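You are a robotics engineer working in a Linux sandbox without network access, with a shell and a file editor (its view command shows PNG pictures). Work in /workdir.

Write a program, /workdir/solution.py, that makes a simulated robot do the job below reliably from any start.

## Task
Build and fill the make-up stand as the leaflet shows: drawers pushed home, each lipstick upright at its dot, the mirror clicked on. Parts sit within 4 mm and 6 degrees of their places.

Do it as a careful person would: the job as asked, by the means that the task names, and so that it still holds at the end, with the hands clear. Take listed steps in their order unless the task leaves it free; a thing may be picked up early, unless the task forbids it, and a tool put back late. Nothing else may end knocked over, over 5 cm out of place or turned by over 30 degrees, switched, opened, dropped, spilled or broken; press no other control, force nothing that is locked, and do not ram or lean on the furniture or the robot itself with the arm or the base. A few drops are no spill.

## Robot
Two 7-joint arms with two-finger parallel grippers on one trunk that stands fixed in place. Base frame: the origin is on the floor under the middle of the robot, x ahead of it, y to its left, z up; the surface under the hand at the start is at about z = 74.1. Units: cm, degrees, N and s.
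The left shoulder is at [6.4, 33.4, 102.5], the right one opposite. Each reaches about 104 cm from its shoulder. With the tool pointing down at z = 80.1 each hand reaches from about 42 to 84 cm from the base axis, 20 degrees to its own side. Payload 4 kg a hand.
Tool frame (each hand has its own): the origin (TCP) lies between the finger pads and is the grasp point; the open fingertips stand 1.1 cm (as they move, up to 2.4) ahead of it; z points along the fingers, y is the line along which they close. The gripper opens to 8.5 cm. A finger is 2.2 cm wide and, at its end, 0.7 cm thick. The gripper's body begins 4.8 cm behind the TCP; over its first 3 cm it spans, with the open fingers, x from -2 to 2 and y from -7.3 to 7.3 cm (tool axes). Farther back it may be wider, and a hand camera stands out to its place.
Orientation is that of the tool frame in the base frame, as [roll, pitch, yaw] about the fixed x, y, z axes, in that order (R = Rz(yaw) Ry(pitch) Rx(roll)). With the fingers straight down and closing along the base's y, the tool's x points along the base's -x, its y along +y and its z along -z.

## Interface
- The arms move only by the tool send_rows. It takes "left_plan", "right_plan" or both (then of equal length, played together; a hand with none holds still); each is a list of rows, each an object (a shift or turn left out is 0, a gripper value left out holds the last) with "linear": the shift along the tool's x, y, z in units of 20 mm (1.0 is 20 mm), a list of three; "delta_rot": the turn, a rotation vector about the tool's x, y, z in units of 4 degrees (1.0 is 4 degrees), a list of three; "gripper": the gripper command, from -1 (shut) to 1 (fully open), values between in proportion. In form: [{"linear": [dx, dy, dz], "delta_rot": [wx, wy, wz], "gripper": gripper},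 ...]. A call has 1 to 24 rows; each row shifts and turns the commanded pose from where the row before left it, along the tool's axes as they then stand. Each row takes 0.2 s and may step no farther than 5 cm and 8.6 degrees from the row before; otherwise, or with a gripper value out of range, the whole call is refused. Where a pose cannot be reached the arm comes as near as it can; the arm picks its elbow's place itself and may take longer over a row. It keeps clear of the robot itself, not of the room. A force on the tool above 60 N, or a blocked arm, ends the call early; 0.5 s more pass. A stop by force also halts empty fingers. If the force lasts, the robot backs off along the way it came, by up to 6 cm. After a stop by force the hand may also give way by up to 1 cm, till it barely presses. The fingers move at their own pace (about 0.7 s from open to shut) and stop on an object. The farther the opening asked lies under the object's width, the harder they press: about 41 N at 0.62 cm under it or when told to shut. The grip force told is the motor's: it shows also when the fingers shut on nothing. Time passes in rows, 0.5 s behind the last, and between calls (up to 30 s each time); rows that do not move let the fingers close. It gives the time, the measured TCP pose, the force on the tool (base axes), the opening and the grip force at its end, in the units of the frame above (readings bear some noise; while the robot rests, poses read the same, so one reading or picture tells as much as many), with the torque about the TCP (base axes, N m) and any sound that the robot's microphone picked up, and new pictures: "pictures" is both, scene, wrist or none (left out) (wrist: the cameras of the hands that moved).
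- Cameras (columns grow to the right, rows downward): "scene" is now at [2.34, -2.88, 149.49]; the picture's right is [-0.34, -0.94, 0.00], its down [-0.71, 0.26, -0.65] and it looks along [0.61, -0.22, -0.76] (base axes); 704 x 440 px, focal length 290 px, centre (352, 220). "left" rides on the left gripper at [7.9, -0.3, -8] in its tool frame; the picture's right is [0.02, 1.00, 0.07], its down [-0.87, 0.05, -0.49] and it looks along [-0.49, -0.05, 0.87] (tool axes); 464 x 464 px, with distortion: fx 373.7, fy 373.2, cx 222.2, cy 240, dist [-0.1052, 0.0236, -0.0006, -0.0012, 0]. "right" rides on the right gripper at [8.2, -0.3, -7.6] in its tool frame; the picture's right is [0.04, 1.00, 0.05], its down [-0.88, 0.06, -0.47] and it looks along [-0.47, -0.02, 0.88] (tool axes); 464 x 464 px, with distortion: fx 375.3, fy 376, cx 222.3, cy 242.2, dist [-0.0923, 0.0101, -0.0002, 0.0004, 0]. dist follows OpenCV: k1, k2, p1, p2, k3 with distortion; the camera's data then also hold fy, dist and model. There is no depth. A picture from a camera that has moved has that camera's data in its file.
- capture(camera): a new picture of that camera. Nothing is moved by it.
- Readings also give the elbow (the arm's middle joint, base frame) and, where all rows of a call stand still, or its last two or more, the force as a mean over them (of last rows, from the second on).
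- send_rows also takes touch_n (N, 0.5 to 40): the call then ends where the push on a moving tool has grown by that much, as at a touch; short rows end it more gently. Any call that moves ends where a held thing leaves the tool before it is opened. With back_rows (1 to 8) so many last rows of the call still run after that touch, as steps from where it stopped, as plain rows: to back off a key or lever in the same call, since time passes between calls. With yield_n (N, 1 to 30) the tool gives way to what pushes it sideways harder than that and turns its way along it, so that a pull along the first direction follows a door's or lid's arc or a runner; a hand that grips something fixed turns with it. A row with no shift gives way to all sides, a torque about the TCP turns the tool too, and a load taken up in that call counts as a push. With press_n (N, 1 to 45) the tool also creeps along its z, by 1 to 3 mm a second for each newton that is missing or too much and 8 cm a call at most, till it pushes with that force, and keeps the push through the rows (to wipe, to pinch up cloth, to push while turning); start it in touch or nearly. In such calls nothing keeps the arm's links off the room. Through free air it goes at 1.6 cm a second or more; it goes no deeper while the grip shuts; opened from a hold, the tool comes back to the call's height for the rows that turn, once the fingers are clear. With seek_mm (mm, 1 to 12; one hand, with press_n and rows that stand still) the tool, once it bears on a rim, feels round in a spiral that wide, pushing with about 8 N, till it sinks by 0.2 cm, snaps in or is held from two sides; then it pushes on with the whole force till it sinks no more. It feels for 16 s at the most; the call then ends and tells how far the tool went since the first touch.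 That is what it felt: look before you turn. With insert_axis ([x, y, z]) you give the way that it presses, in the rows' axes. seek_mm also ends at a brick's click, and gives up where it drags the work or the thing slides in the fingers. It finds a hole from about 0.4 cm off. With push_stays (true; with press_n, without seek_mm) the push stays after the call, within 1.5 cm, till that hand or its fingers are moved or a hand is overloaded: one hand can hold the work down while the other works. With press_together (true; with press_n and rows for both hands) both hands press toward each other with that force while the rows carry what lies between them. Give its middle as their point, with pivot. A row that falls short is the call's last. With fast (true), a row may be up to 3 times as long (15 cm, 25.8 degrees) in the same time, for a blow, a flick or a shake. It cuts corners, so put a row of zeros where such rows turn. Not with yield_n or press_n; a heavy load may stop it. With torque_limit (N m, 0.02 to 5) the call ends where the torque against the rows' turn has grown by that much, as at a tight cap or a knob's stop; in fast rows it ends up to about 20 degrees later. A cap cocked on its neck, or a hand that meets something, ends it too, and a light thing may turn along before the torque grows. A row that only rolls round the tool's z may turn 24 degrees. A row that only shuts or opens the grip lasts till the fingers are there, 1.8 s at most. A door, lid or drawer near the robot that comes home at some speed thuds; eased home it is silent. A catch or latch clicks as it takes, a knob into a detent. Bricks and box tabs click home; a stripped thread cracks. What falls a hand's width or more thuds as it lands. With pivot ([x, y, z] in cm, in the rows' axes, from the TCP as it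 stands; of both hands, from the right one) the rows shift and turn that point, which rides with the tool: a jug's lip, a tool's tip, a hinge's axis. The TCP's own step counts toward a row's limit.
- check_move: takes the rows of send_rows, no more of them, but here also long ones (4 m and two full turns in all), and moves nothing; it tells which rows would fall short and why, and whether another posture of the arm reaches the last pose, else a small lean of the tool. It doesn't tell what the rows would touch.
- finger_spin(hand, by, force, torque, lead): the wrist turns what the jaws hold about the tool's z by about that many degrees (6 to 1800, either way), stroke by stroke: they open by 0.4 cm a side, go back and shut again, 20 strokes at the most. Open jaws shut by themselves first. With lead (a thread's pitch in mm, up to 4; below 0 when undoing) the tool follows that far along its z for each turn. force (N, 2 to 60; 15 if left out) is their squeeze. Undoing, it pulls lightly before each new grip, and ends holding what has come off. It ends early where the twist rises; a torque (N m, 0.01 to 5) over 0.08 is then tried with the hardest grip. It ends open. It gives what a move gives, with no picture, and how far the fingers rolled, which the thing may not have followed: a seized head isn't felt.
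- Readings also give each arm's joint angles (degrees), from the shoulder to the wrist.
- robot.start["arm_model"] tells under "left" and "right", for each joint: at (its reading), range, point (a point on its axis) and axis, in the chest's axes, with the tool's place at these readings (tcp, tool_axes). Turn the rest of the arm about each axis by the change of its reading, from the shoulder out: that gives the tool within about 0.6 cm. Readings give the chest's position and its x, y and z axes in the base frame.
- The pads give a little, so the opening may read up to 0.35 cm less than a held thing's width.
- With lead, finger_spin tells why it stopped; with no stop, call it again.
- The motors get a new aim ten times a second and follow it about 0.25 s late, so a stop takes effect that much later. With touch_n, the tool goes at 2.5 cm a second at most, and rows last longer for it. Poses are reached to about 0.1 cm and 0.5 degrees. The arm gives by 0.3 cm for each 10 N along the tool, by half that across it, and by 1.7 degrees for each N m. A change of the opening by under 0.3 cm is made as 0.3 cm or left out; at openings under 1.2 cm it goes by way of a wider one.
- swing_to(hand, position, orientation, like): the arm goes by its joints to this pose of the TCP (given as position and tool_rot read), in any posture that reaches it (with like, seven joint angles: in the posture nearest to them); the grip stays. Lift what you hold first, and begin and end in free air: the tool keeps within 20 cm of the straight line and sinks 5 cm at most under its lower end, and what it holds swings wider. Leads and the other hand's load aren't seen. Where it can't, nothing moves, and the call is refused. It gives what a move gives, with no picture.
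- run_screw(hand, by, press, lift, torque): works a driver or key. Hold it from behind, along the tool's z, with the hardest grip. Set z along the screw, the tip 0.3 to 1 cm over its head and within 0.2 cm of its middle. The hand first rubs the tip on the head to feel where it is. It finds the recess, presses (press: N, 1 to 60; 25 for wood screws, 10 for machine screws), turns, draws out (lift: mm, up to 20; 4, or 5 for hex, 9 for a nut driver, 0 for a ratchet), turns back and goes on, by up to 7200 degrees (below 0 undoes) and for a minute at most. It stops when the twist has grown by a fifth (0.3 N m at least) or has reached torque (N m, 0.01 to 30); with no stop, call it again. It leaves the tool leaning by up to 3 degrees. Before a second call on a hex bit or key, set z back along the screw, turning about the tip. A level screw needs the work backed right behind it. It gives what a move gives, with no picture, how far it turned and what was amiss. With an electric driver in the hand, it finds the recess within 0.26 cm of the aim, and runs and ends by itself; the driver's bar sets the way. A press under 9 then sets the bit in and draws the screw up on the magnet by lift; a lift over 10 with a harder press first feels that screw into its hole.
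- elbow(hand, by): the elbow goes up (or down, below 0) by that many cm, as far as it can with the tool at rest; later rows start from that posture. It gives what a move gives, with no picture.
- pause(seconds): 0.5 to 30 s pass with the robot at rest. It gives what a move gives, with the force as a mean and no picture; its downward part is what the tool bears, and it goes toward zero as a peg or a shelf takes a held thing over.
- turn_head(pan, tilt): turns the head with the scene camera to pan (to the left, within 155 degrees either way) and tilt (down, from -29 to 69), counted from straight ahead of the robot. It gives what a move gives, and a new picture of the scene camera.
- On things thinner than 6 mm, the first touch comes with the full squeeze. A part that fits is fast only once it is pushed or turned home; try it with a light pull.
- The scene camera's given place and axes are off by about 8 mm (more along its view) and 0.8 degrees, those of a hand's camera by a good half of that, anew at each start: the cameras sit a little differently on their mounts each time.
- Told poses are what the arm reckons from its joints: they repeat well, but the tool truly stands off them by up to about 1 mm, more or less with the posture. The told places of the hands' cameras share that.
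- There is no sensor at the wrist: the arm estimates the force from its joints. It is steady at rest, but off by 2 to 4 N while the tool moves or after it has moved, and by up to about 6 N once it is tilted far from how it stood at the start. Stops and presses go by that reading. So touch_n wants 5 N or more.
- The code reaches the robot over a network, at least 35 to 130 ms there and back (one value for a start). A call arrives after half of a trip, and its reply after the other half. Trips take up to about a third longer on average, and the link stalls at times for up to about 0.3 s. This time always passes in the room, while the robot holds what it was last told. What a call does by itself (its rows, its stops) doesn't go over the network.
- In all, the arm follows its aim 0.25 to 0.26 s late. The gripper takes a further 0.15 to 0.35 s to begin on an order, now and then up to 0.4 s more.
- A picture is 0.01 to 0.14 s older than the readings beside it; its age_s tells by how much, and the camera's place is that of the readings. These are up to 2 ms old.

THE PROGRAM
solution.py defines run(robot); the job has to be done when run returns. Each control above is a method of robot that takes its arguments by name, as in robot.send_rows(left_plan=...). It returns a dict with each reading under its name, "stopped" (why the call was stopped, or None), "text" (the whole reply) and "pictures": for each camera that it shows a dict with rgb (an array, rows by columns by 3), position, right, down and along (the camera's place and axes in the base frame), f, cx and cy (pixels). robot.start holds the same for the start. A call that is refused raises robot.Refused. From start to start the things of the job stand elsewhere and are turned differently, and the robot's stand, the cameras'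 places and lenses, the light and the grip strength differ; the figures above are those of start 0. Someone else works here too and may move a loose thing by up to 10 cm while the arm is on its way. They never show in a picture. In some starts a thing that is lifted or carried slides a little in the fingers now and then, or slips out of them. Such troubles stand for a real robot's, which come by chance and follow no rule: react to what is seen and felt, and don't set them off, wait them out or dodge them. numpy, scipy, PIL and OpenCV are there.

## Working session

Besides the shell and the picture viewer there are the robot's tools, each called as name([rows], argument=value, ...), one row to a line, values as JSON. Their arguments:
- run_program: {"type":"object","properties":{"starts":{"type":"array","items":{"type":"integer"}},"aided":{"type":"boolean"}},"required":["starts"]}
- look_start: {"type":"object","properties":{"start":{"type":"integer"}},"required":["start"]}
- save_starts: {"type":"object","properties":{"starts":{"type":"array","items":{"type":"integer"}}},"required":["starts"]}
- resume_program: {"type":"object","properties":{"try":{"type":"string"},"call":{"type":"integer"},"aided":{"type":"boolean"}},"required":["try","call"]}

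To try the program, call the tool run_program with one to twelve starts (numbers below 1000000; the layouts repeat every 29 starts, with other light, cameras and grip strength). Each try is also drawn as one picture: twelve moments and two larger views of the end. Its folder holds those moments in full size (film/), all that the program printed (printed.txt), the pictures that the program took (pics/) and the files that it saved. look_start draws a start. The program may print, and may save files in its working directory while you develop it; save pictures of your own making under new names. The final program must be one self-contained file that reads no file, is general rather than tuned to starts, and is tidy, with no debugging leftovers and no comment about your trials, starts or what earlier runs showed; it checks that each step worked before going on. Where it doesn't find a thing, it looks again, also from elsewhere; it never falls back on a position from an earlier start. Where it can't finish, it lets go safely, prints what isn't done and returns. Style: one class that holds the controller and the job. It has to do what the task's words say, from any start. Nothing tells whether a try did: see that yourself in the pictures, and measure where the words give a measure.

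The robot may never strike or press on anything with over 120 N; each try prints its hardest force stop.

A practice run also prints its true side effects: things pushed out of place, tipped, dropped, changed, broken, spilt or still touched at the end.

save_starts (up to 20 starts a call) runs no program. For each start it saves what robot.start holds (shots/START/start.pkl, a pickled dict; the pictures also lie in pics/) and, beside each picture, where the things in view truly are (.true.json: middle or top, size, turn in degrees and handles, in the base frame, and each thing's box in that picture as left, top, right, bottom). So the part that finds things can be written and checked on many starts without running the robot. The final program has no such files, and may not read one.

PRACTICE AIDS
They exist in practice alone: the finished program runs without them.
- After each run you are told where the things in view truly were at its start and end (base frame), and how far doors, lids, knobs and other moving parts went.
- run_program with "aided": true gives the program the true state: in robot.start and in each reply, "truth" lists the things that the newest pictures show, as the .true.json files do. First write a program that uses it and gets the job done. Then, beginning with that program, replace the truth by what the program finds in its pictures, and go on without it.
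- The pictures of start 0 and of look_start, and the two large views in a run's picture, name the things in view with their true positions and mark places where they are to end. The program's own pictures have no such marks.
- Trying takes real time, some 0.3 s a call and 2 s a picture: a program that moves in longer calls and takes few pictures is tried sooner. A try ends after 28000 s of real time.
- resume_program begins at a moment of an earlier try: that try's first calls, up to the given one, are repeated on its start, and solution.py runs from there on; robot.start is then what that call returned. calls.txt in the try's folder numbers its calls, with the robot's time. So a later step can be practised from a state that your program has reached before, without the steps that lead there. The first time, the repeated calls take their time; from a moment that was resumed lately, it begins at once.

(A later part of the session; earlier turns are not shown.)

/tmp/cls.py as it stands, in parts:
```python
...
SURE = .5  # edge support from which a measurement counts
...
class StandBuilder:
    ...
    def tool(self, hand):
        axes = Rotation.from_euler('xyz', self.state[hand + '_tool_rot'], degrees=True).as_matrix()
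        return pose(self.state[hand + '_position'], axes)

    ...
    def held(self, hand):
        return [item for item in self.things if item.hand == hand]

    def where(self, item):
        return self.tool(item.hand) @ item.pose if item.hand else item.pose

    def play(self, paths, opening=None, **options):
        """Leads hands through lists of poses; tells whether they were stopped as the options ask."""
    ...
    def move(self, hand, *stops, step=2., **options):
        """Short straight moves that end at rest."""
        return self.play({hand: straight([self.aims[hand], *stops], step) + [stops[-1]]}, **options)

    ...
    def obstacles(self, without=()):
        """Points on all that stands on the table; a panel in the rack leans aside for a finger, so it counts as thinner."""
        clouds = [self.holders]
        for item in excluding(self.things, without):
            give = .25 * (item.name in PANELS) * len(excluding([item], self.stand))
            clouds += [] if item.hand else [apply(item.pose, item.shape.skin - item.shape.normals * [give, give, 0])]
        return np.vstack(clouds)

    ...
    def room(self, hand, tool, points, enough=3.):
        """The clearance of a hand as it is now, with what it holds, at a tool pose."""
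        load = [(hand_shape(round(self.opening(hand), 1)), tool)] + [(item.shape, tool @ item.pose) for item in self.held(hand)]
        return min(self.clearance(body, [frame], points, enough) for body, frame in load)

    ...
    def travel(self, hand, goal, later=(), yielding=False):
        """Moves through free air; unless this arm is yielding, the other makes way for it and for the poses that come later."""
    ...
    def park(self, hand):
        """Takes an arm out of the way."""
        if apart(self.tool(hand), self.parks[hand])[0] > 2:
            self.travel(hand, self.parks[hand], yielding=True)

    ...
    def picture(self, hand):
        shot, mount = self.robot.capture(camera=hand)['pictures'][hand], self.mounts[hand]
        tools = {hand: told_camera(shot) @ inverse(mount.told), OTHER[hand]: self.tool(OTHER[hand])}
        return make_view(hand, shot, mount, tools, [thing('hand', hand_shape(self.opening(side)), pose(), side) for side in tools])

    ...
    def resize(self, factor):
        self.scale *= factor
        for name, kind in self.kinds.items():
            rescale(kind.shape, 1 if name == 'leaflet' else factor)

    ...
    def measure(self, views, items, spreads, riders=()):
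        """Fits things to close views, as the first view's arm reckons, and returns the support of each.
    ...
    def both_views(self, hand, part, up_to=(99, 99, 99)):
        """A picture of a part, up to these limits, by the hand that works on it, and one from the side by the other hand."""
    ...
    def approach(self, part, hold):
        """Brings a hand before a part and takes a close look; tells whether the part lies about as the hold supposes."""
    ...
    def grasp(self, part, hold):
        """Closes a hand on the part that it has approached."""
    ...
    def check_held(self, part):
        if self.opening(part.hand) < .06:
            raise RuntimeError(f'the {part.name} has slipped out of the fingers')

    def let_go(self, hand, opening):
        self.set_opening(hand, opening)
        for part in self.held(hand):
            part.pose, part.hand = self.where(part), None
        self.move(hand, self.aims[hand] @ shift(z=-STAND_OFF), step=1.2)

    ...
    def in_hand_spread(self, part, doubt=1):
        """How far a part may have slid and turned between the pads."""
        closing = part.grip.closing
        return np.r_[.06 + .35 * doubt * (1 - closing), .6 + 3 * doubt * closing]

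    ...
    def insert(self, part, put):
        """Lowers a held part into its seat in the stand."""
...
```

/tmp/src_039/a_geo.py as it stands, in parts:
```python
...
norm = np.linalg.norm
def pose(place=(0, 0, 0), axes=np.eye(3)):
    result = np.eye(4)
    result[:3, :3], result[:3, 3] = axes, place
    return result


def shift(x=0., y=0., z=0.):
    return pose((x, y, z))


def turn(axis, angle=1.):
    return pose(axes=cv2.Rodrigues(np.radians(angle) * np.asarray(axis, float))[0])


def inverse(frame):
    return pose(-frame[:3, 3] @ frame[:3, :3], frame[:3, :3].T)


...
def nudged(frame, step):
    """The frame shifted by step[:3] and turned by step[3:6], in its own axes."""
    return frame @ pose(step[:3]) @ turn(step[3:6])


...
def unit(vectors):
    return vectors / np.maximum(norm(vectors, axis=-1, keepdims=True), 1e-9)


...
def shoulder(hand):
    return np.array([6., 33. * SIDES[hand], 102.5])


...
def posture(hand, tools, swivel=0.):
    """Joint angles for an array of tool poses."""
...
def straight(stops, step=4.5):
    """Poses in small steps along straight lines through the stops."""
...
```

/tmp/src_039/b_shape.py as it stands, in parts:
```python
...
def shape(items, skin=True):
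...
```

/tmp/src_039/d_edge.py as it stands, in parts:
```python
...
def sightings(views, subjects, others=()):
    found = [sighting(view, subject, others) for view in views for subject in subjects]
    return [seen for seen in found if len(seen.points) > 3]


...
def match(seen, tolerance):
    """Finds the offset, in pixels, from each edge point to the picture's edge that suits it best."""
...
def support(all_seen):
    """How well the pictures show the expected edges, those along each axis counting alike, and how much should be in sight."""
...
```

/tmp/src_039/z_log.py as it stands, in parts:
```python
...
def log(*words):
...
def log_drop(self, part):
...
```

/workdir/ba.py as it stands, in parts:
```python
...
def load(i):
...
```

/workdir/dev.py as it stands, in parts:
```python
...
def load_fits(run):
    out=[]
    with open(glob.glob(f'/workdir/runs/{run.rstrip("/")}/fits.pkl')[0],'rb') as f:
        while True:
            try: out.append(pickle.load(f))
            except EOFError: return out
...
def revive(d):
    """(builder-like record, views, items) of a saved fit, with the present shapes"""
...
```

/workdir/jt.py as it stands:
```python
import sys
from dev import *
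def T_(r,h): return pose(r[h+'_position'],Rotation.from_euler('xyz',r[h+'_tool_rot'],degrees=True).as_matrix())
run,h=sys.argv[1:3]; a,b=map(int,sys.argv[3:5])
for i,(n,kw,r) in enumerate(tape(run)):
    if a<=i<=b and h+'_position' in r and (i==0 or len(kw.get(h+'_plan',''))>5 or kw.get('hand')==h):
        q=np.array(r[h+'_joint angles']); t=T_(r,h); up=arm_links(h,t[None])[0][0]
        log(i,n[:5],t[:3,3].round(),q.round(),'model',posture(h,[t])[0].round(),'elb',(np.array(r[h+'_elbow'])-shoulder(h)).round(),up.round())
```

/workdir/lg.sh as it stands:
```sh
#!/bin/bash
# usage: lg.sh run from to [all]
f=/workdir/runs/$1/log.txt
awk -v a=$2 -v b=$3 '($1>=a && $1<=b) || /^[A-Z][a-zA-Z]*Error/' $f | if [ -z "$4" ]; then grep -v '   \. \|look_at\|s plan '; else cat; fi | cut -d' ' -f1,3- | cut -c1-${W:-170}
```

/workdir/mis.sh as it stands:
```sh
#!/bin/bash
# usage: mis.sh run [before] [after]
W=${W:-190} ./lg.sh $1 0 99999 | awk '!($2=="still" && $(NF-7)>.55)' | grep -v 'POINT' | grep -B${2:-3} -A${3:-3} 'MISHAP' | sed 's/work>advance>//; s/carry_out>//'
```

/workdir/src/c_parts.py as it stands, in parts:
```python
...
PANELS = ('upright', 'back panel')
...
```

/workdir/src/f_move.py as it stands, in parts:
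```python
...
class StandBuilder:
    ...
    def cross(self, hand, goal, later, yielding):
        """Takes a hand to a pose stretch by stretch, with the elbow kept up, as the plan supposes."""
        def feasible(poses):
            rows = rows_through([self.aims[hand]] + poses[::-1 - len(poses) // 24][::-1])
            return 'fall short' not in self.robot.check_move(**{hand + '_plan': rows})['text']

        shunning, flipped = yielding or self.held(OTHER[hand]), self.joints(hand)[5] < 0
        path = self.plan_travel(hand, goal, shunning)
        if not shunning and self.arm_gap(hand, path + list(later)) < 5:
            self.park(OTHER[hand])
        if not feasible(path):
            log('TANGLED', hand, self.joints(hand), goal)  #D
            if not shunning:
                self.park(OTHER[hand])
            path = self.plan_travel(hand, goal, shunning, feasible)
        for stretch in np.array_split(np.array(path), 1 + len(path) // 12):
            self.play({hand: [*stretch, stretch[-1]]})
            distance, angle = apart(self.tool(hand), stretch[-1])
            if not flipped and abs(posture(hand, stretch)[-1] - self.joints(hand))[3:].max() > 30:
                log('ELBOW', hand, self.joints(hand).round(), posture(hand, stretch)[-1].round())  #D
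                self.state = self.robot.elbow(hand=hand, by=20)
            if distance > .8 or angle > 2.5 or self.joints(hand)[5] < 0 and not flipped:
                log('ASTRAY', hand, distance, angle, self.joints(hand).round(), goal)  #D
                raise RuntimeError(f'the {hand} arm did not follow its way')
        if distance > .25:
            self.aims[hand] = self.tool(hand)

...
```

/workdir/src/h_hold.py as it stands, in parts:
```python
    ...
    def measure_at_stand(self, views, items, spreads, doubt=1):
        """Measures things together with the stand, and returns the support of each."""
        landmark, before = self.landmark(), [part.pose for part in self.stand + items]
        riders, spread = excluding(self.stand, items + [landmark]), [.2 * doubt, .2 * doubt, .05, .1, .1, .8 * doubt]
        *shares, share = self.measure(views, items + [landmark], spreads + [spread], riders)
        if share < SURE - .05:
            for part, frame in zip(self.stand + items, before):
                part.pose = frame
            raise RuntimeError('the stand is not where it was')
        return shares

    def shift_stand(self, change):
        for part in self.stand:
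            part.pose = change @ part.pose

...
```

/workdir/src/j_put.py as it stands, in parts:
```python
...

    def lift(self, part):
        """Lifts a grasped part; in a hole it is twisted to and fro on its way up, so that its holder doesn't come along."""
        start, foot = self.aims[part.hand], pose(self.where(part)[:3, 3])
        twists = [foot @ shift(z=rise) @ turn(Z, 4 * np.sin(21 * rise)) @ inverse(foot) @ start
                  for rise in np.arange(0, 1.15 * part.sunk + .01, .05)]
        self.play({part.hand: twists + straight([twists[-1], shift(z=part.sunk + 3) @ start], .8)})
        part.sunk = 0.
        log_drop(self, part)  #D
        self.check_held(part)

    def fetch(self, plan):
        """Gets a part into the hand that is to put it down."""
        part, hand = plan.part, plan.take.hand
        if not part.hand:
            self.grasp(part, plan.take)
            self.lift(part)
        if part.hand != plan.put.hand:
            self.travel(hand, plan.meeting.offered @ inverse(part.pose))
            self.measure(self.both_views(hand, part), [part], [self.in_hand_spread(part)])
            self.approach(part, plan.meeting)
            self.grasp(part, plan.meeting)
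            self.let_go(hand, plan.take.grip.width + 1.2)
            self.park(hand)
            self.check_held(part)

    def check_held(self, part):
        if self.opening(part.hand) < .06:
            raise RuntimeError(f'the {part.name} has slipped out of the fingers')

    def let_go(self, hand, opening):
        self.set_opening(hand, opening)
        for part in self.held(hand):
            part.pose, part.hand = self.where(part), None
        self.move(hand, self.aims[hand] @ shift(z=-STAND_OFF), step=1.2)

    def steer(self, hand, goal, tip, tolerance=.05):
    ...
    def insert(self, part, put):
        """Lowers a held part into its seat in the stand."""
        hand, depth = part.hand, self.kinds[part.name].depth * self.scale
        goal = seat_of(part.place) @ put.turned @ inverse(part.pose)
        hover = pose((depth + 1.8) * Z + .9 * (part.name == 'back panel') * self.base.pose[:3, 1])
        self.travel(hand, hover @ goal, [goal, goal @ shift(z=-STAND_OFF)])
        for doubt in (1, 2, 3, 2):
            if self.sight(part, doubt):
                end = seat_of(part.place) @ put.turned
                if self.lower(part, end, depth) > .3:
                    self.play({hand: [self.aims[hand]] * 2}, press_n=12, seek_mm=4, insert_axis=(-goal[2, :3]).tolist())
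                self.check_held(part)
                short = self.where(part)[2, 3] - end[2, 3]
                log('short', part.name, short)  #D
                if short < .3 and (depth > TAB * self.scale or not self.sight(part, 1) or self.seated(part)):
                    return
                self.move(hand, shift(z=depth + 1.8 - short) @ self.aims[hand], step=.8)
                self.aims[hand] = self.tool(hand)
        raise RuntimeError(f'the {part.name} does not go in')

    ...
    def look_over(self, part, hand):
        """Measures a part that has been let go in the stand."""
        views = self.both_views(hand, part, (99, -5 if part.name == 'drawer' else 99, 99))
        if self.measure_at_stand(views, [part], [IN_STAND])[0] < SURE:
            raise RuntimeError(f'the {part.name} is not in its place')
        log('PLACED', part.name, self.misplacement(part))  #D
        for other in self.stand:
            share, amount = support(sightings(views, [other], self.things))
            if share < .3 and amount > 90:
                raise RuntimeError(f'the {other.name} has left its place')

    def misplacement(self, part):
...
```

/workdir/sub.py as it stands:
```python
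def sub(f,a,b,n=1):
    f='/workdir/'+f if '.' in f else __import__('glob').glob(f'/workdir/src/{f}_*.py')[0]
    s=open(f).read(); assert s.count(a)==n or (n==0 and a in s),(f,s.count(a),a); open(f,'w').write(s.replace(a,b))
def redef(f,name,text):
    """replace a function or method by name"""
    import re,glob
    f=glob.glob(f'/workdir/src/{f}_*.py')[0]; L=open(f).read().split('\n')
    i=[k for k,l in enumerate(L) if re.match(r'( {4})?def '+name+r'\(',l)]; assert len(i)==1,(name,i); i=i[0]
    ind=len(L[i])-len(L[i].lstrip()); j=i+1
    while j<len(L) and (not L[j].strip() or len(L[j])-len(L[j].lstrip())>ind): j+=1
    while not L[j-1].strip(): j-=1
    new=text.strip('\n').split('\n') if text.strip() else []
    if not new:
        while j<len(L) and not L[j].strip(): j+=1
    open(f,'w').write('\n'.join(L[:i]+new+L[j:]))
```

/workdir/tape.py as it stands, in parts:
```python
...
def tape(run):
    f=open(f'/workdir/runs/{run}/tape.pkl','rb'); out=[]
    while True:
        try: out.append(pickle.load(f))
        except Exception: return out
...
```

View /workdir/v/a.jpg

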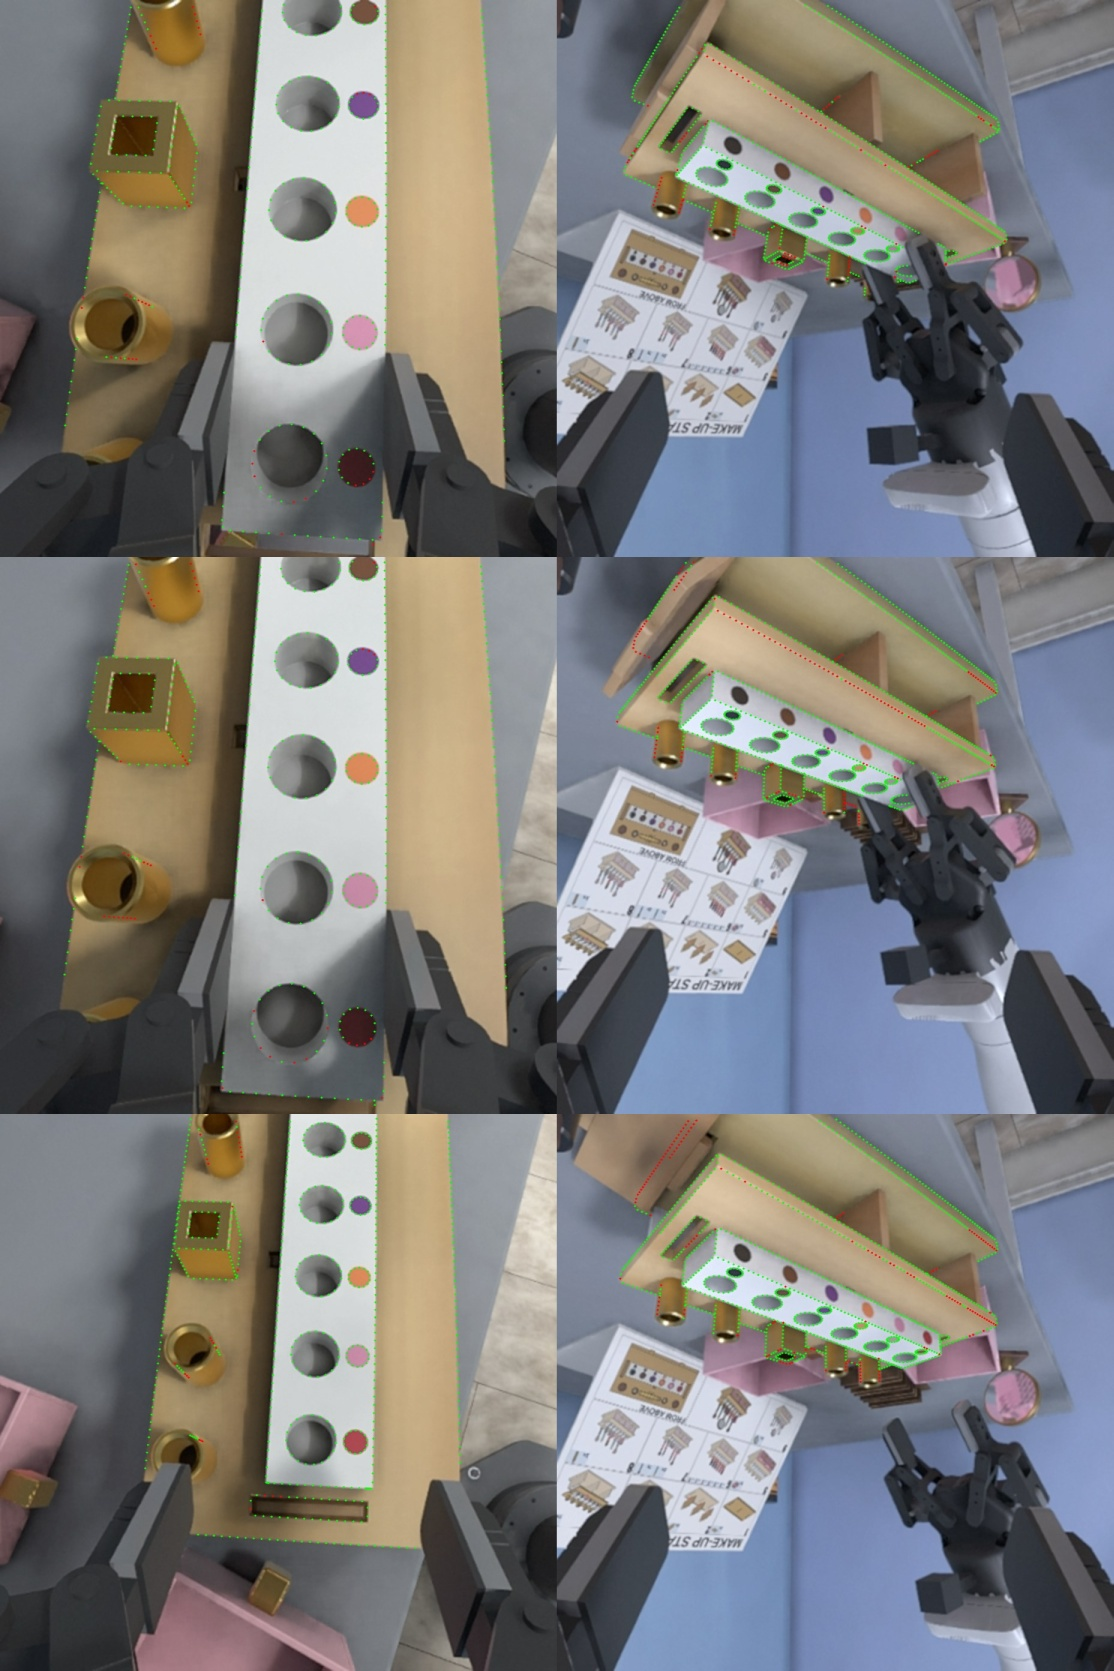

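```bash
cd /workdir && cat tape.py | head -30; cat > /tmp/t1.py <<'E'
import sys; sys.path.insert(0,'/workdir')
from dev import *
def show(run,a,b,hand):
    T=tape(run)
    for i in range(a,b+1):
        n,kw,r=T[i]
        if n=='send_rows' and hand+'_plan' in kw:
            prev=[x for x in T[:i] if hand+'_position' in x[2]][-1][2]
            P=pose(prev[hand+'_position'],Rotation.from_euler('xyz',prev[hand+'_tool_rot'],degrees=True).as_matrix())
            print(i,'time',r['time_s']-prev['time_s'],r['text'].split('\n')[0][:200], r.get('heard'))
            for k,row in enumerate(kw[hand+'_plan'][:7]):
                P=nudged(P,np.r_[np.array(row['linear'])*2,np.array(row['delta_rot'])*4]); log('   ',k+1,P,posture(hand,[P])[0].round())
            log('  ->',np.array(r[hand+'_position']),np.array(r[hand+'_tool_rot']),np.array(r[hand+'_joint angles']),np.array(r[hand+'_wrist_force']),np.array(r[hand+'_torque']))
        elif n=='check_move': print(i,r['text'][:300])
if __name__=='__main__': show(sys.argv[1],int(sys.argv[2]),int(sys.argv[3]),sys.argv[4])
E
cp /tmp/t1.py rows.py; python rows.py 039_start50 213 216 right; grep -n MISHAP runs/039_start34/log.txt | cut -c1-200
```

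```text
import pickle,sys,glob
def tape(run):
    f=open(f'/workdir/runs/{run}/tape.pkl','rb'); out=[]
    while True:
        try: out.append(pickle.load(f))
        except Exception: return out
if __name__=='__main__':
    T=tape(sys.argv[1]); a,b=int(sys.argv[2]),int(sys.argv[3]); h=sys.argv[4]
    for i,(n,kw,r) in enumerate(T):
        if a<=i<=b and n!='capture':
            print(i,n,{k:(len(v) if 'plan' in k else v) for k,v in kw.items()},r['time_s'],r[h+'_position'],r[h+'_tool_rot'],r[h+'_joint angles'],r.get('stopped'))
            if len(sys.argv)>5: print(r['text'])
213 time 1.8000000000000114 time_s: 361.0 None
0 0s     1 [89.86 -9.13 78.88 -180 40 -172] [18 70 0 47 16 24 157]
0 0s     2 [89.86 -9.13 78.88 -180 40 -172] [18 70 0 47 16 24 157]
0 0s   -> [89.84 -9.12 78.84] [-179.9 40 -171.9] [14.6 70.6 -10.4 46.8 33.4 26.1 148] [0.6 -0.4 1.9] [0.25 0.05 0.1]
214 time 1.6000000000000227 time_s: 362.6 None
0 0s     1 [89.84 -9.12 78.84 -179.9 40 -171.9] [18 70 0 47 16 24 157]
0 0s     2 [89.84 -9.12 79.59 -179.9 40 -171.9] [18 69 0 47 16 25 158]
0 0s     3 [89.84 -9.12 80.34 -179.9 40 -171.9] [18 69 0 47 15 25 158]
0 0s     4 [89.84 -9.12 81.09 -179.9 40 -171.9] [18 68 0 47 15 26 159]
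0 0s     5 [89.83 -9.13 81.84 -179.9 40 -171.9] [18 68 0 47 15 27 159]
0 0s   -> [89.34 -9.21 80.05] [-179.9 38.4 -172] [14 69.6 -12.3 46.1 32.9 29.6 149.8] [0.2 -1.4 -3.2] [0.22 0.27 0.15]
215 every row is in reach
216 time 3.099999999999966 time_s: 365.7 None
0 0s     1 [88.6 -9.45 84.14 -179.9 38.4 -172] [18 64 0 49 13 30 161]
0 0s     2 [87.86 -9.7 88.23 -179.9 38.4 -172] [18 60 0 50 12 33 162]
0 0s     3 [87.13 -9.94 92.31 -179.9 38.4 -172] [18 57 0 50 11 36 163]
0 0s     4 [86.39 -10.18 96.4 -179.9 38.4 -172] [18 54 0 49 10 40 164]
0 0s     5 [85.65 -10.42 100.49 -179.9 38.4 -172] [18 51 0 47 9 45 165]
0 0s     6 [84.91 -10.67 104.58 -179.9 38.4 -172] [18 49 0 44 8 50 166]
0 0s     7 [84.18 -10.91 108.66 -179.9 38.4 -172] [18 47 0 39 8 56 168]
0 0s   -> [83.84 -10.79 81.45] [-179.2 28.4 -171.6] [12.3 64.6 -15.7 49.7 28.7 40.9 155] [-0.4 -1.2 -6.2] [0.2 0.18 0.16]
211:182 361s MISHAP stopped in row 5 (left hand): the held thing left the tool work>advance>carry_out>insert>travel>cross>play
324:285 499s MISHAP stopped in row 5 (right hand): the arm was blocked work>advance>carry_out>fetch>lift>play
327:287 501s MISHAP stopped in row 6 (right hand): the arm was blocked take_stock>park_both>park>travel>cross>play
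331:289 505s MISHAP the right arm did not follow its way take_stock>park_both>park>travel>cross
549:499 862s MISHAP the base has left its place work>advance>push_home>look_over
813:726 1186s MISHAP the base has left its place work>advance>carry_out>look_over
```

```bash
cd /workdir && python rows.py 039_start34 283 289 right | cut -c1-170; python tape.py 039_start34 285 285 right 1 | grep -v "^left\|^chest\|^head" | cut -c1-250; python - <<'E'
from tape import tape
for j in tape('039_start34')[0][2]['arm_model']['right']['joints']: print(j['range'],end=' ')
E
grep -h "CHOSEN deck" runs/03[3-9]_start{5,21,9,34,50,38}/log.txt 2>/dev/null | cut -c1-150
```

```text
283 time 2.599999999999966 time_s: 443.9 None
0 0s     1 [94.83 -7.33 79.43 -179.8 -54.9 2] [21 76 0 44 66 17 -76]
0 0s     2 [95.98 -7.28 78.63 -179.8 -54.9 2] [21 79 0 38 59 18 -69]
0 0s     3 [97.12 -7.24 77.82 -179.8 -54.9 2] [21 82 0 32 51 19 -61]
0 0s     4 [97.12 -7.24 77.82 -179.8 -54.9 2] [21 82 0 32 51 19 -61]
0 0s   -> [97.11 -7.24 77.86] [-179.8 -54.9 2] [18.8 82.1 -7.5 32.1 61.7 21.3 -64.1] [-0.8 0.2 1] [-0.02 -0.14 0.08]
284 time 1.900000000000034 time_s: 445.8 None
0 0s     1 [97.11 -7.24 77.86 -179.8 -54.9 2] [21 82 0 32 51 19 -61]
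0 0s     2 [97.11 -7.24 77.86 -179.8 -54.9 2] [21 82 0 32 51 19 -61]
0 0s   -> [97.13 -7.22 77.86] [179.9 -55 2.3] [18.9 82.1 -7.1 32.2 61.9 21.1 -64.5] [-0.1 -0.5 0.7] [0.2 -0.26 -0.05]
285 time 2.099999999999966 time_s: 447.9 None
0 0s     1 [97.13 -7.22 77.86 179.9 -55 2.3] [21 82 0 32 52 19 -61]
0 0s     2 [97.13 -7.22 78.61 179.9 -55 2.3] [21 81 0 33 51 20 -60]
0 0s     3 [97.12 -7.22 79.36 179.9 -55 2.3] [21 80 0 33 50 20 -59]
0 0s     4 [97.12 -7.22 80.11 179.9 -55 2.3] [21 80 0 34 49 20 -58]
0 0s     5 [97.11 -7.22 80.86 179.9 -55 2.3] [21 79 0 34 48 20 -57]
0 0s   -> [96.62 -7.37 78.11] [179.1 -53.6 2.9] [18.5 81.1 -8.5 33.1 60.2 22.6 -61.5] [-0.3 -0.2 -2.3] [0.04 0 0.09]
286 every row is in reach
287 time 2.0 time_s: 449.9 None
0 0s     1 [96.54 -7.4 81.85 179.1 -53.6 2.9] [21 77 0 35 44 22 -53]
0 0s     2 [96.47 -7.43 85.58 179.1 -53.6 2.9] [21 74 0 35 40 24 -48]
0 0s     3 [96.39 -7.46 89.32 179.1 -53.6 2.9] [21 71 0 35 36 27 -44]
0 0s     4 [96.31 -7.49 93.06 179.1 -53.6 2.9] [21 69 0 33 32 30 -39]
0 0s     5 [95.46 -11.52 94.15 176.3 -50.9 3.1] [19 65 0 36 30 33 -36]
0 0s     6 [94.24 -15.47 95.22 174 -48.1 3.1] [17 62 0 39 28 36 -33]
0 0s     7 [92.65 -19.28 96.27 172.1 -45 2.9] [15 59 0 42 26 38 -30]
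0 0s   -> [93.69 -8.28 79.79] [176 -44.9 4.9] [17.2 77.2 -14.8 33.3 50.1 33.7 -45.4] [-0.1 2.5 -2.1] [-0.26 -0.04 -0.1]
288 every row is in reach
289 time 2.900000000000034 time_s: 452.8 None
0 0s     1 [93.12 -12.1 81.84 174 -42.6 4.6] [19 73 0 37 29 33 -36]
0 0s     2 [92.17 -15.85 83.88 172.3 -40.2 4.1] [17 69 0 40 27 36 -33]
0 0s     3 [90.85 -19.5 85.89 170.8 -37.6 3.5] [15 66 0 43 26 39 -30]
0 0s     4 [89.16 -23.02 87.87 169.7 -35 2.9] [13 62 0 46 24 42 -27]
0 0s     5 [87.12 -26.36 89.81 168.9 -32.2 2.2] [10 58 0 49 22 45 -23]
0 0s     6 [84.74 -29.5 91.7 168.3 -29.3 1.5] [8 54 0 52 20 48 -20]
0 0s     7 [82.04 -32.41 93.55 168.1 -26.4 0.8] [6 51 0 55 19 51 -17]
0 0s   -> [75.97 -37.81 96.35] [168.4 -20.6 -0.3] [-11 46.6 -27.9 60.8 39 61 -22.9] [0 1.3 -3.3] [-0.14 -0.11 0.09]
285 send_rows {'right_plan': 5} 447.9 [96.62, -7.37, 78.11] [179.1, -53.6, 2.9] [18.5, 81.1, -8.5, 33.1, 60.2, 22.6, -61.5] stopped in row 5 (right hand): the arm was blocked; the commanded pose is now the measured one
time_s: 447.9
right_position: [96.62, -7.37, 78.11]
right_tool_rot: [179.1, -53.6, 2.9]
right_wrist_force: [-0.3, -0.2, -2.3]
right_torque: [0.04, 0.0, 0.09]
right_opening: 2.31
right_gripper_force: 81.4
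right_joint angles: [18.5, 81.1, -8.5, 33.1, 60.2, 22.6, -61.5]
right_elbow: [45.59, -20.31, 109.1]
right joints allow a turn about the tool's z of: [170.0, -240.0]
stops so far: 1
stopped in row 5 (right hand): the arm was blocked; the commanded pose is now the measured one
183 366s CHOSEN deck right [0 5.2 3.1] -40 6.14 4.70 left [-7 -0.3 2.7] -30 17.52 6.50 meet [45.53 1.33 90.21 -0.3 33.4 -143.6] cost 50.20
271 478s CHOSEN deck right [0 5.2 3.1] 55 16.62 4.70 right [0 5.2 3.1] 55 10.50 4.70 meet None cost 27.11
356 616s CHOSEN deck right [0 5.2 3.1] 45 10.48 4.70 right [0 5.2 3.1] 45 6.14 4.70 meet None cost 16.62
202 414s CHOSEN deck right [0 5.2 3.1] -40 6.18 4.70 left [-7 -0.3 2.7] -30 17.66 6.50 meet [45.54 1.33 90.28 -0.3 33.4 -143.6] cost 50.37
312 583s CHOSEN deck right [-7 -0.3 2.7] -30 11.87 6.50 left [0 5.2 3.1] -5 2.87 4.70 meet [51.02 3.65 91.55 -18.9 1.6 94.4] cost 42.27Traceback (most recent call last):
  File "<stdin>", line 2, in <module>
KeyError: 'joints'
```

```bash
cd /workdir && cat > /tmp/t1.py <<'E'
import re,glob,numpy as np
rows=[]
for f in sorted(glob.glob('/workdir/runs/03[2-9]*/log.txt')):
    last={}
    for l in open(f):
        m=re.match(r'(\d+) \d+s +\. ([lr]) (\d+) \[(.*?)\] err \[(.*?)\] (\S+) F \[(.*?)\] open (\S+)(.*)',l)
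        if m:
            p,e,F=(np.array(m.group(k).split(),float) for k in (4,5,7)); h=m.group(2); sh=np.array([6,33 if h=='l' else -33])
            if h in last and p[2]-e[2]>last[h][2]+2 and np.linalg.norm(last[h][:2]-sh)>80: rows.append((np.linalg.norm(last[h][:2]-sh),f.split('/')[-2],m.group(1),h,m.group(3),(p-e-last[h]).round(1),e[2],F[2],m.group(8),m.group(9)[-12:]))
            last[h]=p
for r in sorted(rows,key=lambda r:-r[0])[:42]: print(f'{r[0]:.1f}',*r[1:])
E
python /tmp/t1.py
```

```text
94.8 032_start5 170 r 5 [0.1 0.1 3. ] -2.82 -2.6 2.31  was blocked
94.7 039_start34 285 r 5 [ 0.2 -0.1  2.9] -2.68 -2.3 2.31  was blocked
94.3 032_start5 171 r 23 [-52.8 -36.4  30.1] -27.19 -3.3 2.31  was blocked
94.2 039_start34 287 r 12 [-13.7 -25.2  22.1] -20.4 -2.1 2.31  was blocked
92.7 039_start60 505 r 11 [ 11.7 -19.1  17.7] 0.13 -0.2 8.48   
91.2 038_start35 127 r 37 [  4.5 -95.9  23.6] -0.06 -1.6 8.51   
91.1 039_start34 289 r 10 [-17.9 -29.1  17.3] -0.71 -3.3 2.31   
90.9 037_start22 592 l 27 [-16.1  84.1  14.2] -0.16 0.1 8.53   
90.2 032_start5 172 r 22 [-48.9 -35.   27.2] -1.0 -2.8 2.31   
90.1 039_start60 232 r 14 [-37.6  -6.2  19.4] -0.02 -0.9 2.52   
89.8 038_start39 429 l 30 [ 4.4 94.2 14.6] 0.01 1.4 8.52   
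89.6 038_start28 210 l 18 [-36.7  13.3   6.4] -0.01 -3.4 2.29   
89.5 038_start28 208 l 5 [ 0.  -0.1  3.1] -0.06 -3.0 2.29   
89.3 039_start60 58 r 11 [-18.  -17.1  15. ] 0.03 0.0 8.53   
89.3 039_start60 288 r 11 [-17.9 -17.1  15.1] 0.14 0.4 8.53   
89.2 038_start29 116 r 18 [-32.1  32.7  26.6] -0.09 3.3 2.47   
88.9 039_start60 113 r 12 [-36.8  -1.2  13.5] 0.05 -0.7 2.55   
88.9 039_start50 260 l 9 [ 0.6 17.7 17.3] -0.02 0.1 8.46   
88.7 039_start60 317 r 9 [-20.7  -6.7   8.8] 0.07 -0.3 8.53   
88.4 039_start60 87 r 9 [-20.5  -6.6   8.8] -0.01 -0.5 8.53   
87.6 039_start30 101 l 10 [ 8.4 24.2 11.8] 0.07 1.5 8.51   
87.6 038_start29 88 l 19 [-49.6  10.9  19.5] 0.04 0.3 8.48   
87.4 039_start33 119 l 10 [ 8.2 19.9 16.3] -0.08 0.7 8.50   
87.4 039_start60 206 r 9 [-20.   -2.3  11.9] 0.06 -1.8 8.53   
87.2 039_start60 342 r 12 [-35.2   4.8  13.4] 0.1 -1.6 2.52   
87.2 039_start50 214 r 5 [-0.  0.  3.] -1.77 -3.2 2.30   
87.2 037_start21 196 r 45 [-42.5   4.4  11.8] -0.07 -5.4 2.32   
87.2 038_start44 95 l 23 [-31.   64.2  21.4] 0.11 -0.4 8.47   
87.1 037_start21 193 r 5 [0.1 0.  3.1] -0.12 -2.6 2.32   
87.1 039_start34 366 r 5 [-0. -0.  3.] -0.04 -3.8 2.31   
87.1 039_start34 371 r 13 [-7.6  4.8 17.1] -0.05 -3.7 2.31   
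86.8 039_start34 356 r 7 [-4.  -3.9  4.2] 0.0 -1.0 4.77   
86.7 039_start60 174 r 9 [-19.6  -1.   11.8] 0.03 -0.4 8.53   
86.7 039_start50 216 r 13 [-10.2  -1.7  30.7] -29.27 -6.2 2.30  was blocked
86.5 038_start53 1054 l 16 [-37.4 -18.4  21.5] 0.02 1.5 8.47   
86.2 038_start53 1107 l 15 [-40.5 -11.8  16.5] 0.02 2.8 8.47   
86.1 038_start53 1162 l 7 [ 2.6 -5.5  6.1] -0.24 3.4 8.47   
86.0 038_start53 1038 l 15 [ -0.2 -16.4   2.3] -0.07 2.4 8.47   
85.7 038_start53 1166 l 15 [-39.1 -13.6  17.7] 0.17 3.4 8.47   
85.7 038_start53 1191 l 18 [  2.1 -12.2   4.2] 0.15 0.6 8.47   
85.6 038_start53 1081 l 16 [-39.6 -12.3  18.2] 0.03 2.8 8.47   
85.5 038_start53 1220 l 15 [-40.  -11.   16.8] 0.3 3.1 8.47   
```

```bash
cd /workdir && sed -n '/^def load_fits/,$p' dev.py
```

```text
def load_fits(run):
    out=[]
    with open(glob.glob(f'/workdir/runs/{run.rstrip("/")}/fits.pkl')[0],'rb') as f:
        while True:
            try: out.append(pickle.load(f))
            except EOFError: return out
_K={}
def revive(d):
    """(builder-like record, views, items) of a saved fit, with the present shapes"""
    if d['scale'] not in _K:
        _K[d['scale']]=all_kinds()
        for n,k in _K[d['scale']].items(): rescale(k.shape,1 if n=='leaflet' else d['scale'])
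    p=StandBuilder.__new__(StandBuilder); p.kinds=_K[d['scale']]; p.scale=d['scale']; p.height=d['height']; p.things=[]
    for n,F,h,s in d['things']: t=thing(n,p.kinds[n].shape,F,h); t.sunk=s; p.things.append(t)
    V=[]
    for v in d['views']:
        v=Record(**vars(v)); v.rgb=cv2.imdecode(v.rgb,1); v.smooth=cv2.GaussianBlur(v.rgb.astype(np.float32),(0,0),.7); v.hands=[thing('hand',hand_shape(round(o,2)),pose(),h) for h,o in v.hands]; V.append(v)
    return p,V,[p.things[i] for i in d['items']]
def fit_at(run,call): return revive([d for d in load_fits(run) if d['call']==call][0])
```

```bash
cd /workdir && cat > /tmp/t1.py <<'E'
import sys,os; sys.path.insert(0,'/workdir'); os.environ['OMP_NUM_THREADS']=os.environ['OPENBLAS_NUM_THREADS']='1'
from dev import *
def one(run):
    out=[]
    try: F=load_fits(run)
    except Exception: return out
    for d in F:
        if len(d['items'])<2 and len(d['views'])<3: continue
        p,V,items=revive(d); base=[t for t in p.things if t.name=='base'][0]
        for t in p.things:
            if t.name in PANELS and not t.hand:
                l=(inverse(base.pose)@t.pose)[:3,3]
                if abs(l[0])<12.5 and abs(l[1])<7 and abs(l[2]-.6)<.4:
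                    s,a=support(sightings(V,[t],p.things)); out.append((run,d['call'],d['tag'],t.name[0],round(l[0]),round(s,2),round(a),len(V)))
    return out
if __name__=='__main__':
    import multiprocessing as mp
    runs=[os.path.basename(r) for r in sorted(glob.glob('/workdir/runs/03[79]_*'))]
    with mp.Pool(2) as P: R=sum(P.map(one,runs),[])
    pickle.dump(R,open('/tmp/R.pkl','wb'))
E
python /tmp/t1.py; python - <<'E'
import pickle,numpy as np
R=pickle.load(open('/tmp/R.pkl','rb'))
bad=lambda r:r[0]=='039_start50' and r[4]==11 and r[1]>=291
print('BAD',[(r[1],r[2][:3],r[5],r[6]) for r in R if bad(r) and r[6]>15])
G=[r for r in R if not bad(r) and r[0]!='037_start22']
for k in 'ub':
  for lo,hi in ((10,20),(20,30),(30,45),(45,60),(60,90),(90,999)):
    s=np.array([r[5] for r in G if r[3]==k and lo<=r[6]<hi]); print(k,lo,len(s),np.percentile(s,[0,1,3,10,50]).round(2))
print([r for r in G if r[5]<.36 and r[6]>45])
print('deck',sorted([(r[5],r[6],r[3],r[4]) for r in G if r[2]=='deck' and r[6]>25])[:12])
print('4 views',sorted([(r[5],r[6],r[3],r[4]) for r in G if r[7]==4 and r[6]>15])[:22])
E
```

```text
BAD []
u 10 288 [0.13 0.15 0.18 0.33 0.66]
u 20 220 [0.14 0.16 0.24 0.36 0.64]
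u 30 140 [0.09 0.21 0.23 0.36 0.65]
u 45 52 [0.23 0.24 0.27 0.36 0.6 ]
u 60 48 [0.22 0.25 0.33 0.48 0.66]
u 90 185 [0.46 0.49 0.51 0.58 0.69]
b 10 126 [0.09 0.2  0.23 0.4  0.7 ]
b 20 53 [0.24 0.29 0.36 0.48 0.72]
b 30 16 [0.31 0.32 0.33 0.38 0.51]
b 45 1 [0.76 0.76 0.76 0.76 0.76]
b 60 1 [0.73 0.73 0.73 0.73 0.73]
b 90 20 [0.64 0.65 0.67 0.76 0.87]
[('037_start25', 152, 'back', 'u', 0, np.float64(0.28), 77, 2), ('037_start27', 252, 'drawer', 'u', 11, np.float64(0.34), 52, 2), ('037_start27', 315, 'drawer', 'u', -11, np.float64(0.22), 66, 3), ('037_start27', 331, 'ruby', 'u', -11, np.float64(0.24), 53, 2), ('037_start27', 340, 'ruby', 'u', -11, np.float64(0.34), 50, 2), ('039_start50', 358, 'drawer', 'u', 12, np.float64(0.23), 57, 2), ('039_start50', 415, 'drawer', 'u', -11, np.float64(0.29), 57, 3)]
deck [(np.float64(0.28), 28, 'u', 12), (np.float64(0.33), 29, 'u', 12), (np.float64(0.36), 31, 'u', 11), (np.float64(0.38), 33, 'u', 12), (np.float64(0.4), 27, 'u', 0), (np.float64(0.41), 33, 'u', 12), (np.float64(0.41), 37, 'u', 12), (np.float64(0.43), 54, 'u', 11), (np.float64(0.44), 63, 'u', -11), (np.float64(0.45), 27, 'u', 0), (np.float64(0.45), 36, 'u', 11), (np.float64(0.46), 42, 'b', 0)]
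4 views [(np.float64(0.36), 31, 'u', 11), (np.float64(0.43), 54, 'u', 11), (np.float64(0.44), 63, 'u', -11), (np.float64(0.48), 16, 'b', 0), (np.float64(0.48), 21, 'u', 0), (np.float64(0.48), 57, 'u', 11), (np.float64(0.51), 21, 'u', 0), (np.float64(0.53), 54, 'u', 11), (np.float64(0.55), 32, 'b', 0), (np.float64(0.55), 32, 'u', -11), (np.float64(0.58), 16, 'u', 0), (np.float64(0.58), 308, 'u', -11), (np.float64(0.59), 20, 'u', -11), (np.float64(0.6), 387, 'u', 0), (np.float64(0.62), 21, 'u', 0), (np.float64(0.64), 37, 'u', -12), (np.float64(0.65), 17, 'u', -11), (np.float64(0.66), 314, 'u', 12), (np.float64(0.66), 383, 'u', 0), (np.float64(0.67), 341, 'u', 11), (np.float64(0.67), 360, 'u', -11), (np.float64(0.68), 41, 'u', 11)]
```

```bash
cd /workdir && cat > /tmp/e5.py <<'E'
from sub import *
sub('j',"""        for other in self.stand:
            share, amount = support(sightings(views, [other], self.things))
            if share < .3 and amount > 90:
                raise RuntimeError(f'the {other.name} has left its place')
""","")
sub('h',"""            raise RuntimeError('the stand is not where it was')
""","""            raise RuntimeError('the stand is not where it was')
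        for panel in riders if landmark is self.base and self.plan and not self.plan.failures else ():
            share, amount = support(sightings(views, [panel], self.things))
            if share < .38 and amount > 25:
                raise RuntimeError(f'the {panel.name} may have left its slot')
""")
redef('j','lift','''
    def lift(self, part):
        """Lifts a grasped part. In a hole it is twisted to and fro on its way up, so that its holder doesn't come along.
        At full stretch the arm may be too weak for it; then it is drawn nearer until it rises."""
        hand, start, foot = part.hand, self.aims[part.hand], pose(self.where(part)[:3, 3])
        twists = [foot @ shift(z=rise) @ turn(Z, 4 * np.sin(21 * rise)) @ inverse(foot) @ start
                  for rise in np.arange(0, 1.15 * part.sunk + .01, .05)]
        top, nearer = shift(z=part.sunk + 3) @ start, pose(1.5 * unit((shoulder(hand) - start[:3, 3]) * [1, 1, 0]))
        self.play({hand: twists + straight([twists[-1], top], .5)}, touch_n=40)
        part.sunk = 0.
        for _ in range(8):
            if self.tool(hand)[2, 3] < top[2, 3] - .6 and self.room(hand, nearer @ top, self.obstacles()) > .5:
                top = nearer @ top
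                self.move(hand, top, step=.5, touch_n=40)
        log_drop(self, part)  #D
        self.check_held(part)
''')
redef('j','fetch','''
    def fetch(self, plan):
        """Gets a part into the hand that is to put it down."""
        part, hand = plan.part, plan.take.hand
        if not part.hand:
            self.grasp(part, plan.take)
            self.lift(part)
        if part.hand != plan.put.hand:
            self.check_sag(part)
            self.travel(hand, plan.meeting.offered @ inverse(part.pose))
            self.measure(self.both_views(hand, part), [part], [self.in_hand_spread(part)])
            self.approach(part, plan.meeting)
            self.grasp(part, plan.meeting)
            self.let_go(hand, plan.take.grip.width + 1.2)
            self.check_held(part)
        self.check_sag(part)
        if hand != part.hand:
            self.park(hand)

    def check_sag(self, part):
        """Measures how a heavy part hangs in the hand."""
        before = part.pose
        if part.name in ('deck', 'drawer') and self.measure([self.picture(part.hand)], [part], [self.in_hand_spread(part)])[0] < SURE:
            part.pose = before
''')
sub('j',"""        hover = pose((depth + 1.8) * Z + .9""","""        above = depth + 1.5 + .25 * part.shape.high[:2].max()  # the ends of a long part may hang lower than is known
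        hover = pose(above * Z + .9""")
sub('j',"shift(z=depth + 1.8 - short)","shift(z=above - short)")
sub('f',"""            self.play({hand: [*stretch, stretch[-1]]})
""","""            laboured = self.held(hand) and norm((stretch[:, :3, 3] - shoulder(hand))[:, :2], axis=1).max() > 80
            self.move(hand, *stretch, step=1. if laboured else 4.7)
""")
E
PYTHONPATH=. python /tmp/e5.py; for r in 039_start30 039_start33 039_start38; do echo == $r; W=200 ./mis.sh $r 5 0; done; echo; W=200 ./mis.sh 039_start60 2 0 | tail -8
```

```text
== 039_start30
363 slid [-0.01 -4.81 0.15 -0.67 0.05 -0.04]
377 measure drawer 0.76 [-0.05 0.09 -0.2 0.84 -0.06 0.18] deck 0.82 [-0.04 -0.02 -0.05 0.03 -0.01 -0.01] [0.02 -0.03 0.02 -0.01 0.05 0.02]
377 PLACED drawer [-0.04 -4.72 0.04 0.14 0.01 0.15]
388 measure drawer 0.69 [-0.22 -0.13 0.29 -0.72 0 1.2] deck 0.72 [-0.04 0.02 -0.01 0.01 -0.07 0.11] [0.02 -0.09 0.02 -0.05 0.04 0.04]
388 PLACED drawer [-0.16 -0.28 0.3 -0.73 0.07 1.09]
388 MISHAP the drawer is not home push_home
--
617 short shadow brush 0.05
621 measure shadow brush 0.78 [-0.01 -0.04 0.13 -0.52 0.35 0] deck 0.75 [0 -0.02 0 0.01 -0.01 -0.03] [-0.01 0.02 0 -0.09 -0.03 -0.02]
621 PLACED shadow brush [0.01 0 0.06 0.4 0.09 0]
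621 CHOSEN shadow brush right [0 0 8] 10 4.74 3.60 right [0 0 8] 10 1.31 3.60 meet None cost 6.05
625 measure shadow brush 0.36 [-0.04 0 0 0 -0.01 0]
625 MISHAP the shadow brush is not where it was approach
== 039_start33
95 measure drawer 0.87 [0 0 0 0.06 0.03 0]
109 measure drawer 0.78 [0.03 0.01 0.05 0.43 -0.36 -0.02] [-0.05 -0.09 -0.15 0.14 -0.04 -0.1]
116 ASIDE drawer [88.2 -26.93 73.28 0 0 -167.6]
125 measure drawer 0.81 [0 0 0 -0.04 0.03 0.01]
137 measure drawer 0.79 [0.08 -0.03 -0.11 -0.3 -0.46 -0.26] [-0.02 0.04 -0.05 -0.03 -0.02 -0.02]
142 MISHAP there is no table under the drawer set_down
== 039_start38
53 likeliest mirror 0.56 1 [55.16 33.28 74.57]
53 likeliest post 0.39 19 [58.68 -23.36 74.18]
53 CHOSEN upright left [0 0 6.2] -40 11.94 3.20 left [0 0 6.2] -40 4.88 3.20 meet None cost 16.82
57 ELBOW left [-31 38 -37 119 -26 -10 55] [-5 32 0 120 -121 18 142]
58 ASTRAY left 0.11 0.26 [-22 35 -23 120 24 -10 2] [61.7 29.33 86.59 -179.9 -40.1 -20.1]
58 MISHAP the left arm did not follow its way approach>poise>travel>cross

--
430 CHOSEN upright left [0 4.6 5.2] 0 12.69 1.10 left [0 4.6 5.2] 0 2.01 3.20 meet None cost 14.70
434 measure upright 0.68 [-0.12 0.04 -0.01 -0.02 -0.03 0.1]
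440 MISHAP the fingers met something on their way to the upright fetch>grasp
--
598 CHOSEN deck right [2.8 -0.3 2.7] 30 7.80 6.50 right [2.8 -0.3 2.7] 30 9.93 6.50 meet None cost 17.73
606 measure deck 0.75 [0 0 0 0 -0.01 0]
609 MISHAP the fingers met something on their way to the deck fetch>grasp
```

```bash
cd /workdir && W=200 ./lg.sh 039_start33 137 142 all | grep -v POINT; echo; python jt.py 039_start38 left 52 66; W=200 ./lg.sh 039_start38 53 66 | grep -v POINT | grep -v likeliest; echo; W=200 ./lg.sh 039_start60 434 440 all | grep -v POINT;  W=200 ./lg.sh 039_start60 606 609 all | grep -v POINT; python - <<'E'
import cv2,glob,numpy as np
fs=[glob.glob(f'/workdir/runs/039_start{s}/fit_{c:04d}*')[0] for s,c in ((60,434),(60,606),(30,625),(30,388))]
ims=[cv2.resize(cv2.imread(f),None,fx=.5,fy=.5,interpolation=cv2.INTER_AREA) for f in fs]; ims=[np.hstack(ims[:3]),ims[3]]; w=max(i.shape[1] for i in ims)
cv2.imwrite('/workdir/v/a.jpg',np.vstack([np.pad(i,((0,0),(0,w-i.shape[1]),(0,0))) for i in ims]))
E
```

```text
137 measure drawer 0.79 [0.08 -0.03 -0.11 -0.3 -0.46 -0.26] [-0.02 0.04 -0.05 -0.03 -0.02 -0.02]
138    . r 5 [84.08 -22.11 79.24] err [-0.1 -0.07 0.06] 0.32 F [-0.4 0.3 -1.4] open 0.38  
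139    . r 2 [84.14 -22.12 79.24] err [-0.11 -0.14 0.11] 0.39 F [-0.4 0.3 -1.6] open 0.38  
140    . r 2 [84.23 -22.04 79.17] err [-0.05 -0.12 0.08] 0.16 F [-0.3 1.2 -1.3] open 0.38  
141    . r 2 [84.15 -22.08 79.23] err [-0.1 -0.16 0.13] 0.14 F [-1.8 0.7 -1.3] open 0.38  
142    . r 7 [84.28 -21.94 78.55] err [0.01 -0.05 0.75] 0.27 F [-2.8 -1.3 3.6] open 0.38 {'touch_n': 6} 
142 MISHAP there is no table under the drawer work>advance>carry_out>set_down

0 0s 52 send_ [57 -8 97] [13 39 -20 83 -31 40 12] model [24 37 0 83 -48 46 22] elb [26 -5 33] [23 -10 34]
0 0s 56 send_ [63 21 97] [-20 26 -28 107 -32 17 46] model [1 23 0 108 -58 26 68] elb [17 7 38] [17 0 39]
0 0s 57 send_ [62 29 87] [-31 38 -37 119 -26 -10 55] model [-5 32 0 120 -122 19 143] elb [22 14 33] [22 2 36]
0 0s 58 elbow [62 29 87] [-22 35 -23 120 24 -10 2] model [-5 32 0 120 -122 19 143] elb [22 9 35] [22 2 36]
0 0s 60 send_ [60 38 103] [-2 9 4 122 18 1 4] model [-5 9 0 122 70 1 -48] elb [7 1 42] [7 1 42]
0 0s 61 send_ [72 27 112] [-4 23 -4 118 18 -43 13] model [-1 23 0 118 -161 44 -169] elb [16 2 39] [16 0 39]
0 0s 62 send_ [71 27 127] [5 10 6 110 26 -31 -1] model [0 10 0 110 -156 31 -178] elb [7 0 41] [7 0 41]
0 0s 63 send_ [54 42 102] [4 10 5 110 26 35 -1] model [-1 10 0 110 28 35 -3] elb [7 0 41] [7 0 41]
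0 0s 65 send_ [44 44 108] [-10 12 9 87 -2 82 18] model [-16 12 0 87 0 81 16] elb [8 2 41] [8 2 41]
53 CHOSEN upright left [0 0 6.2] -40 11.94 3.20 left [0 0 6.2] -40 4.88 3.20 meet None cost 16.82
57 ELBOW left [-31 38 -37 119 -26 -10 55] [-5 32 0 120 -121 18 142]
58 ASTRAY left 0.11 0.26 [-22 35 -23 120 24 -10 2] [61.7 29.33 86.59 -179.9 -40.1 -20.1]
58 MISHAP the left arm did not follow its way work>advance>approach>poise>travel>cross
58 UNFLIP left [-22 35 -23 120 24 -10 2]
58 travel fault left 13.26 ease -13.26 [-5 9 0 121 53 1 -30] 8 27 over 0.00 [61.7 29.33 86.59 -179.9 -40.1 -20.1] [70.81 26.68 127.05 -95.7 -67.6 -96.5]

434 measure upright 0.68 [-0.12 0.04 -0.01 -0.02 -0.03 0.1]
435    . l 6 [60.23 56.27 85.17] err [0 -0.11 0.03] 0.40 F [0.7 0.8 -0.3] open 1.12  
436    . l 2 [60.16 56.34 85.2] err [-0.06 -0.12 0.08] 0.37 F [0.3 0.9 -0.3] open 1.12  
437    . l 2 [60.27 56.42 85.13] err [0 -0.07 0.06] 0.18 F [0.6 0.8 -0.5] open 1.12  
438    . l 2 [60.28 56.39 85.14] err [0.04 -0.08 0.06] 0.32 F [0.5 1 -0.6] open 1.12  
439    . l 4 [60.26 56.32 82.06] err [0.06 -0.14 1.18] 0.39 F [0.8 1.6 0.9] open 1.12 {'touch_n': 9} stopped in row 3 (left hand): touch; the commanded pose now lies on the row's line, as far along as
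440    . l 4 [60.22 56.42 87.94] err [-0.01 0.04 0] 0.49 F [1.5 0.4 0] open 1.12  
440 MISHAP the fingers met something on their way to the upright work>advance>carry_out>fetch>grasp
606 measure deck 0.75 [0 0 0 0 -0.01 0]
607    . r 6 [79.8 -8.28 81.49] err [-0.03 -0.05 0.06] 0.15 F [0.3 1.3 0] open 6.47  
608    . r 4 [81.89 -8.05 78.95] err [-0.05 0.11 1.16] 0.87 F [-1.9 1.1 -0.4] open 6.47 {'touch_n': 9} stopped in row 4 (right hand): touch; the commanded pose now lies on the row's line, as far along
609    . r 4 [78.47 -8.38 83.83] err [0.04 -0.1 -0.02] 0.47 F [0 1.5 -1.6] open 6.47  
609 MISHAP the fingers met something on their way to the deck work>advance>carry_out>fetch>grasp
```

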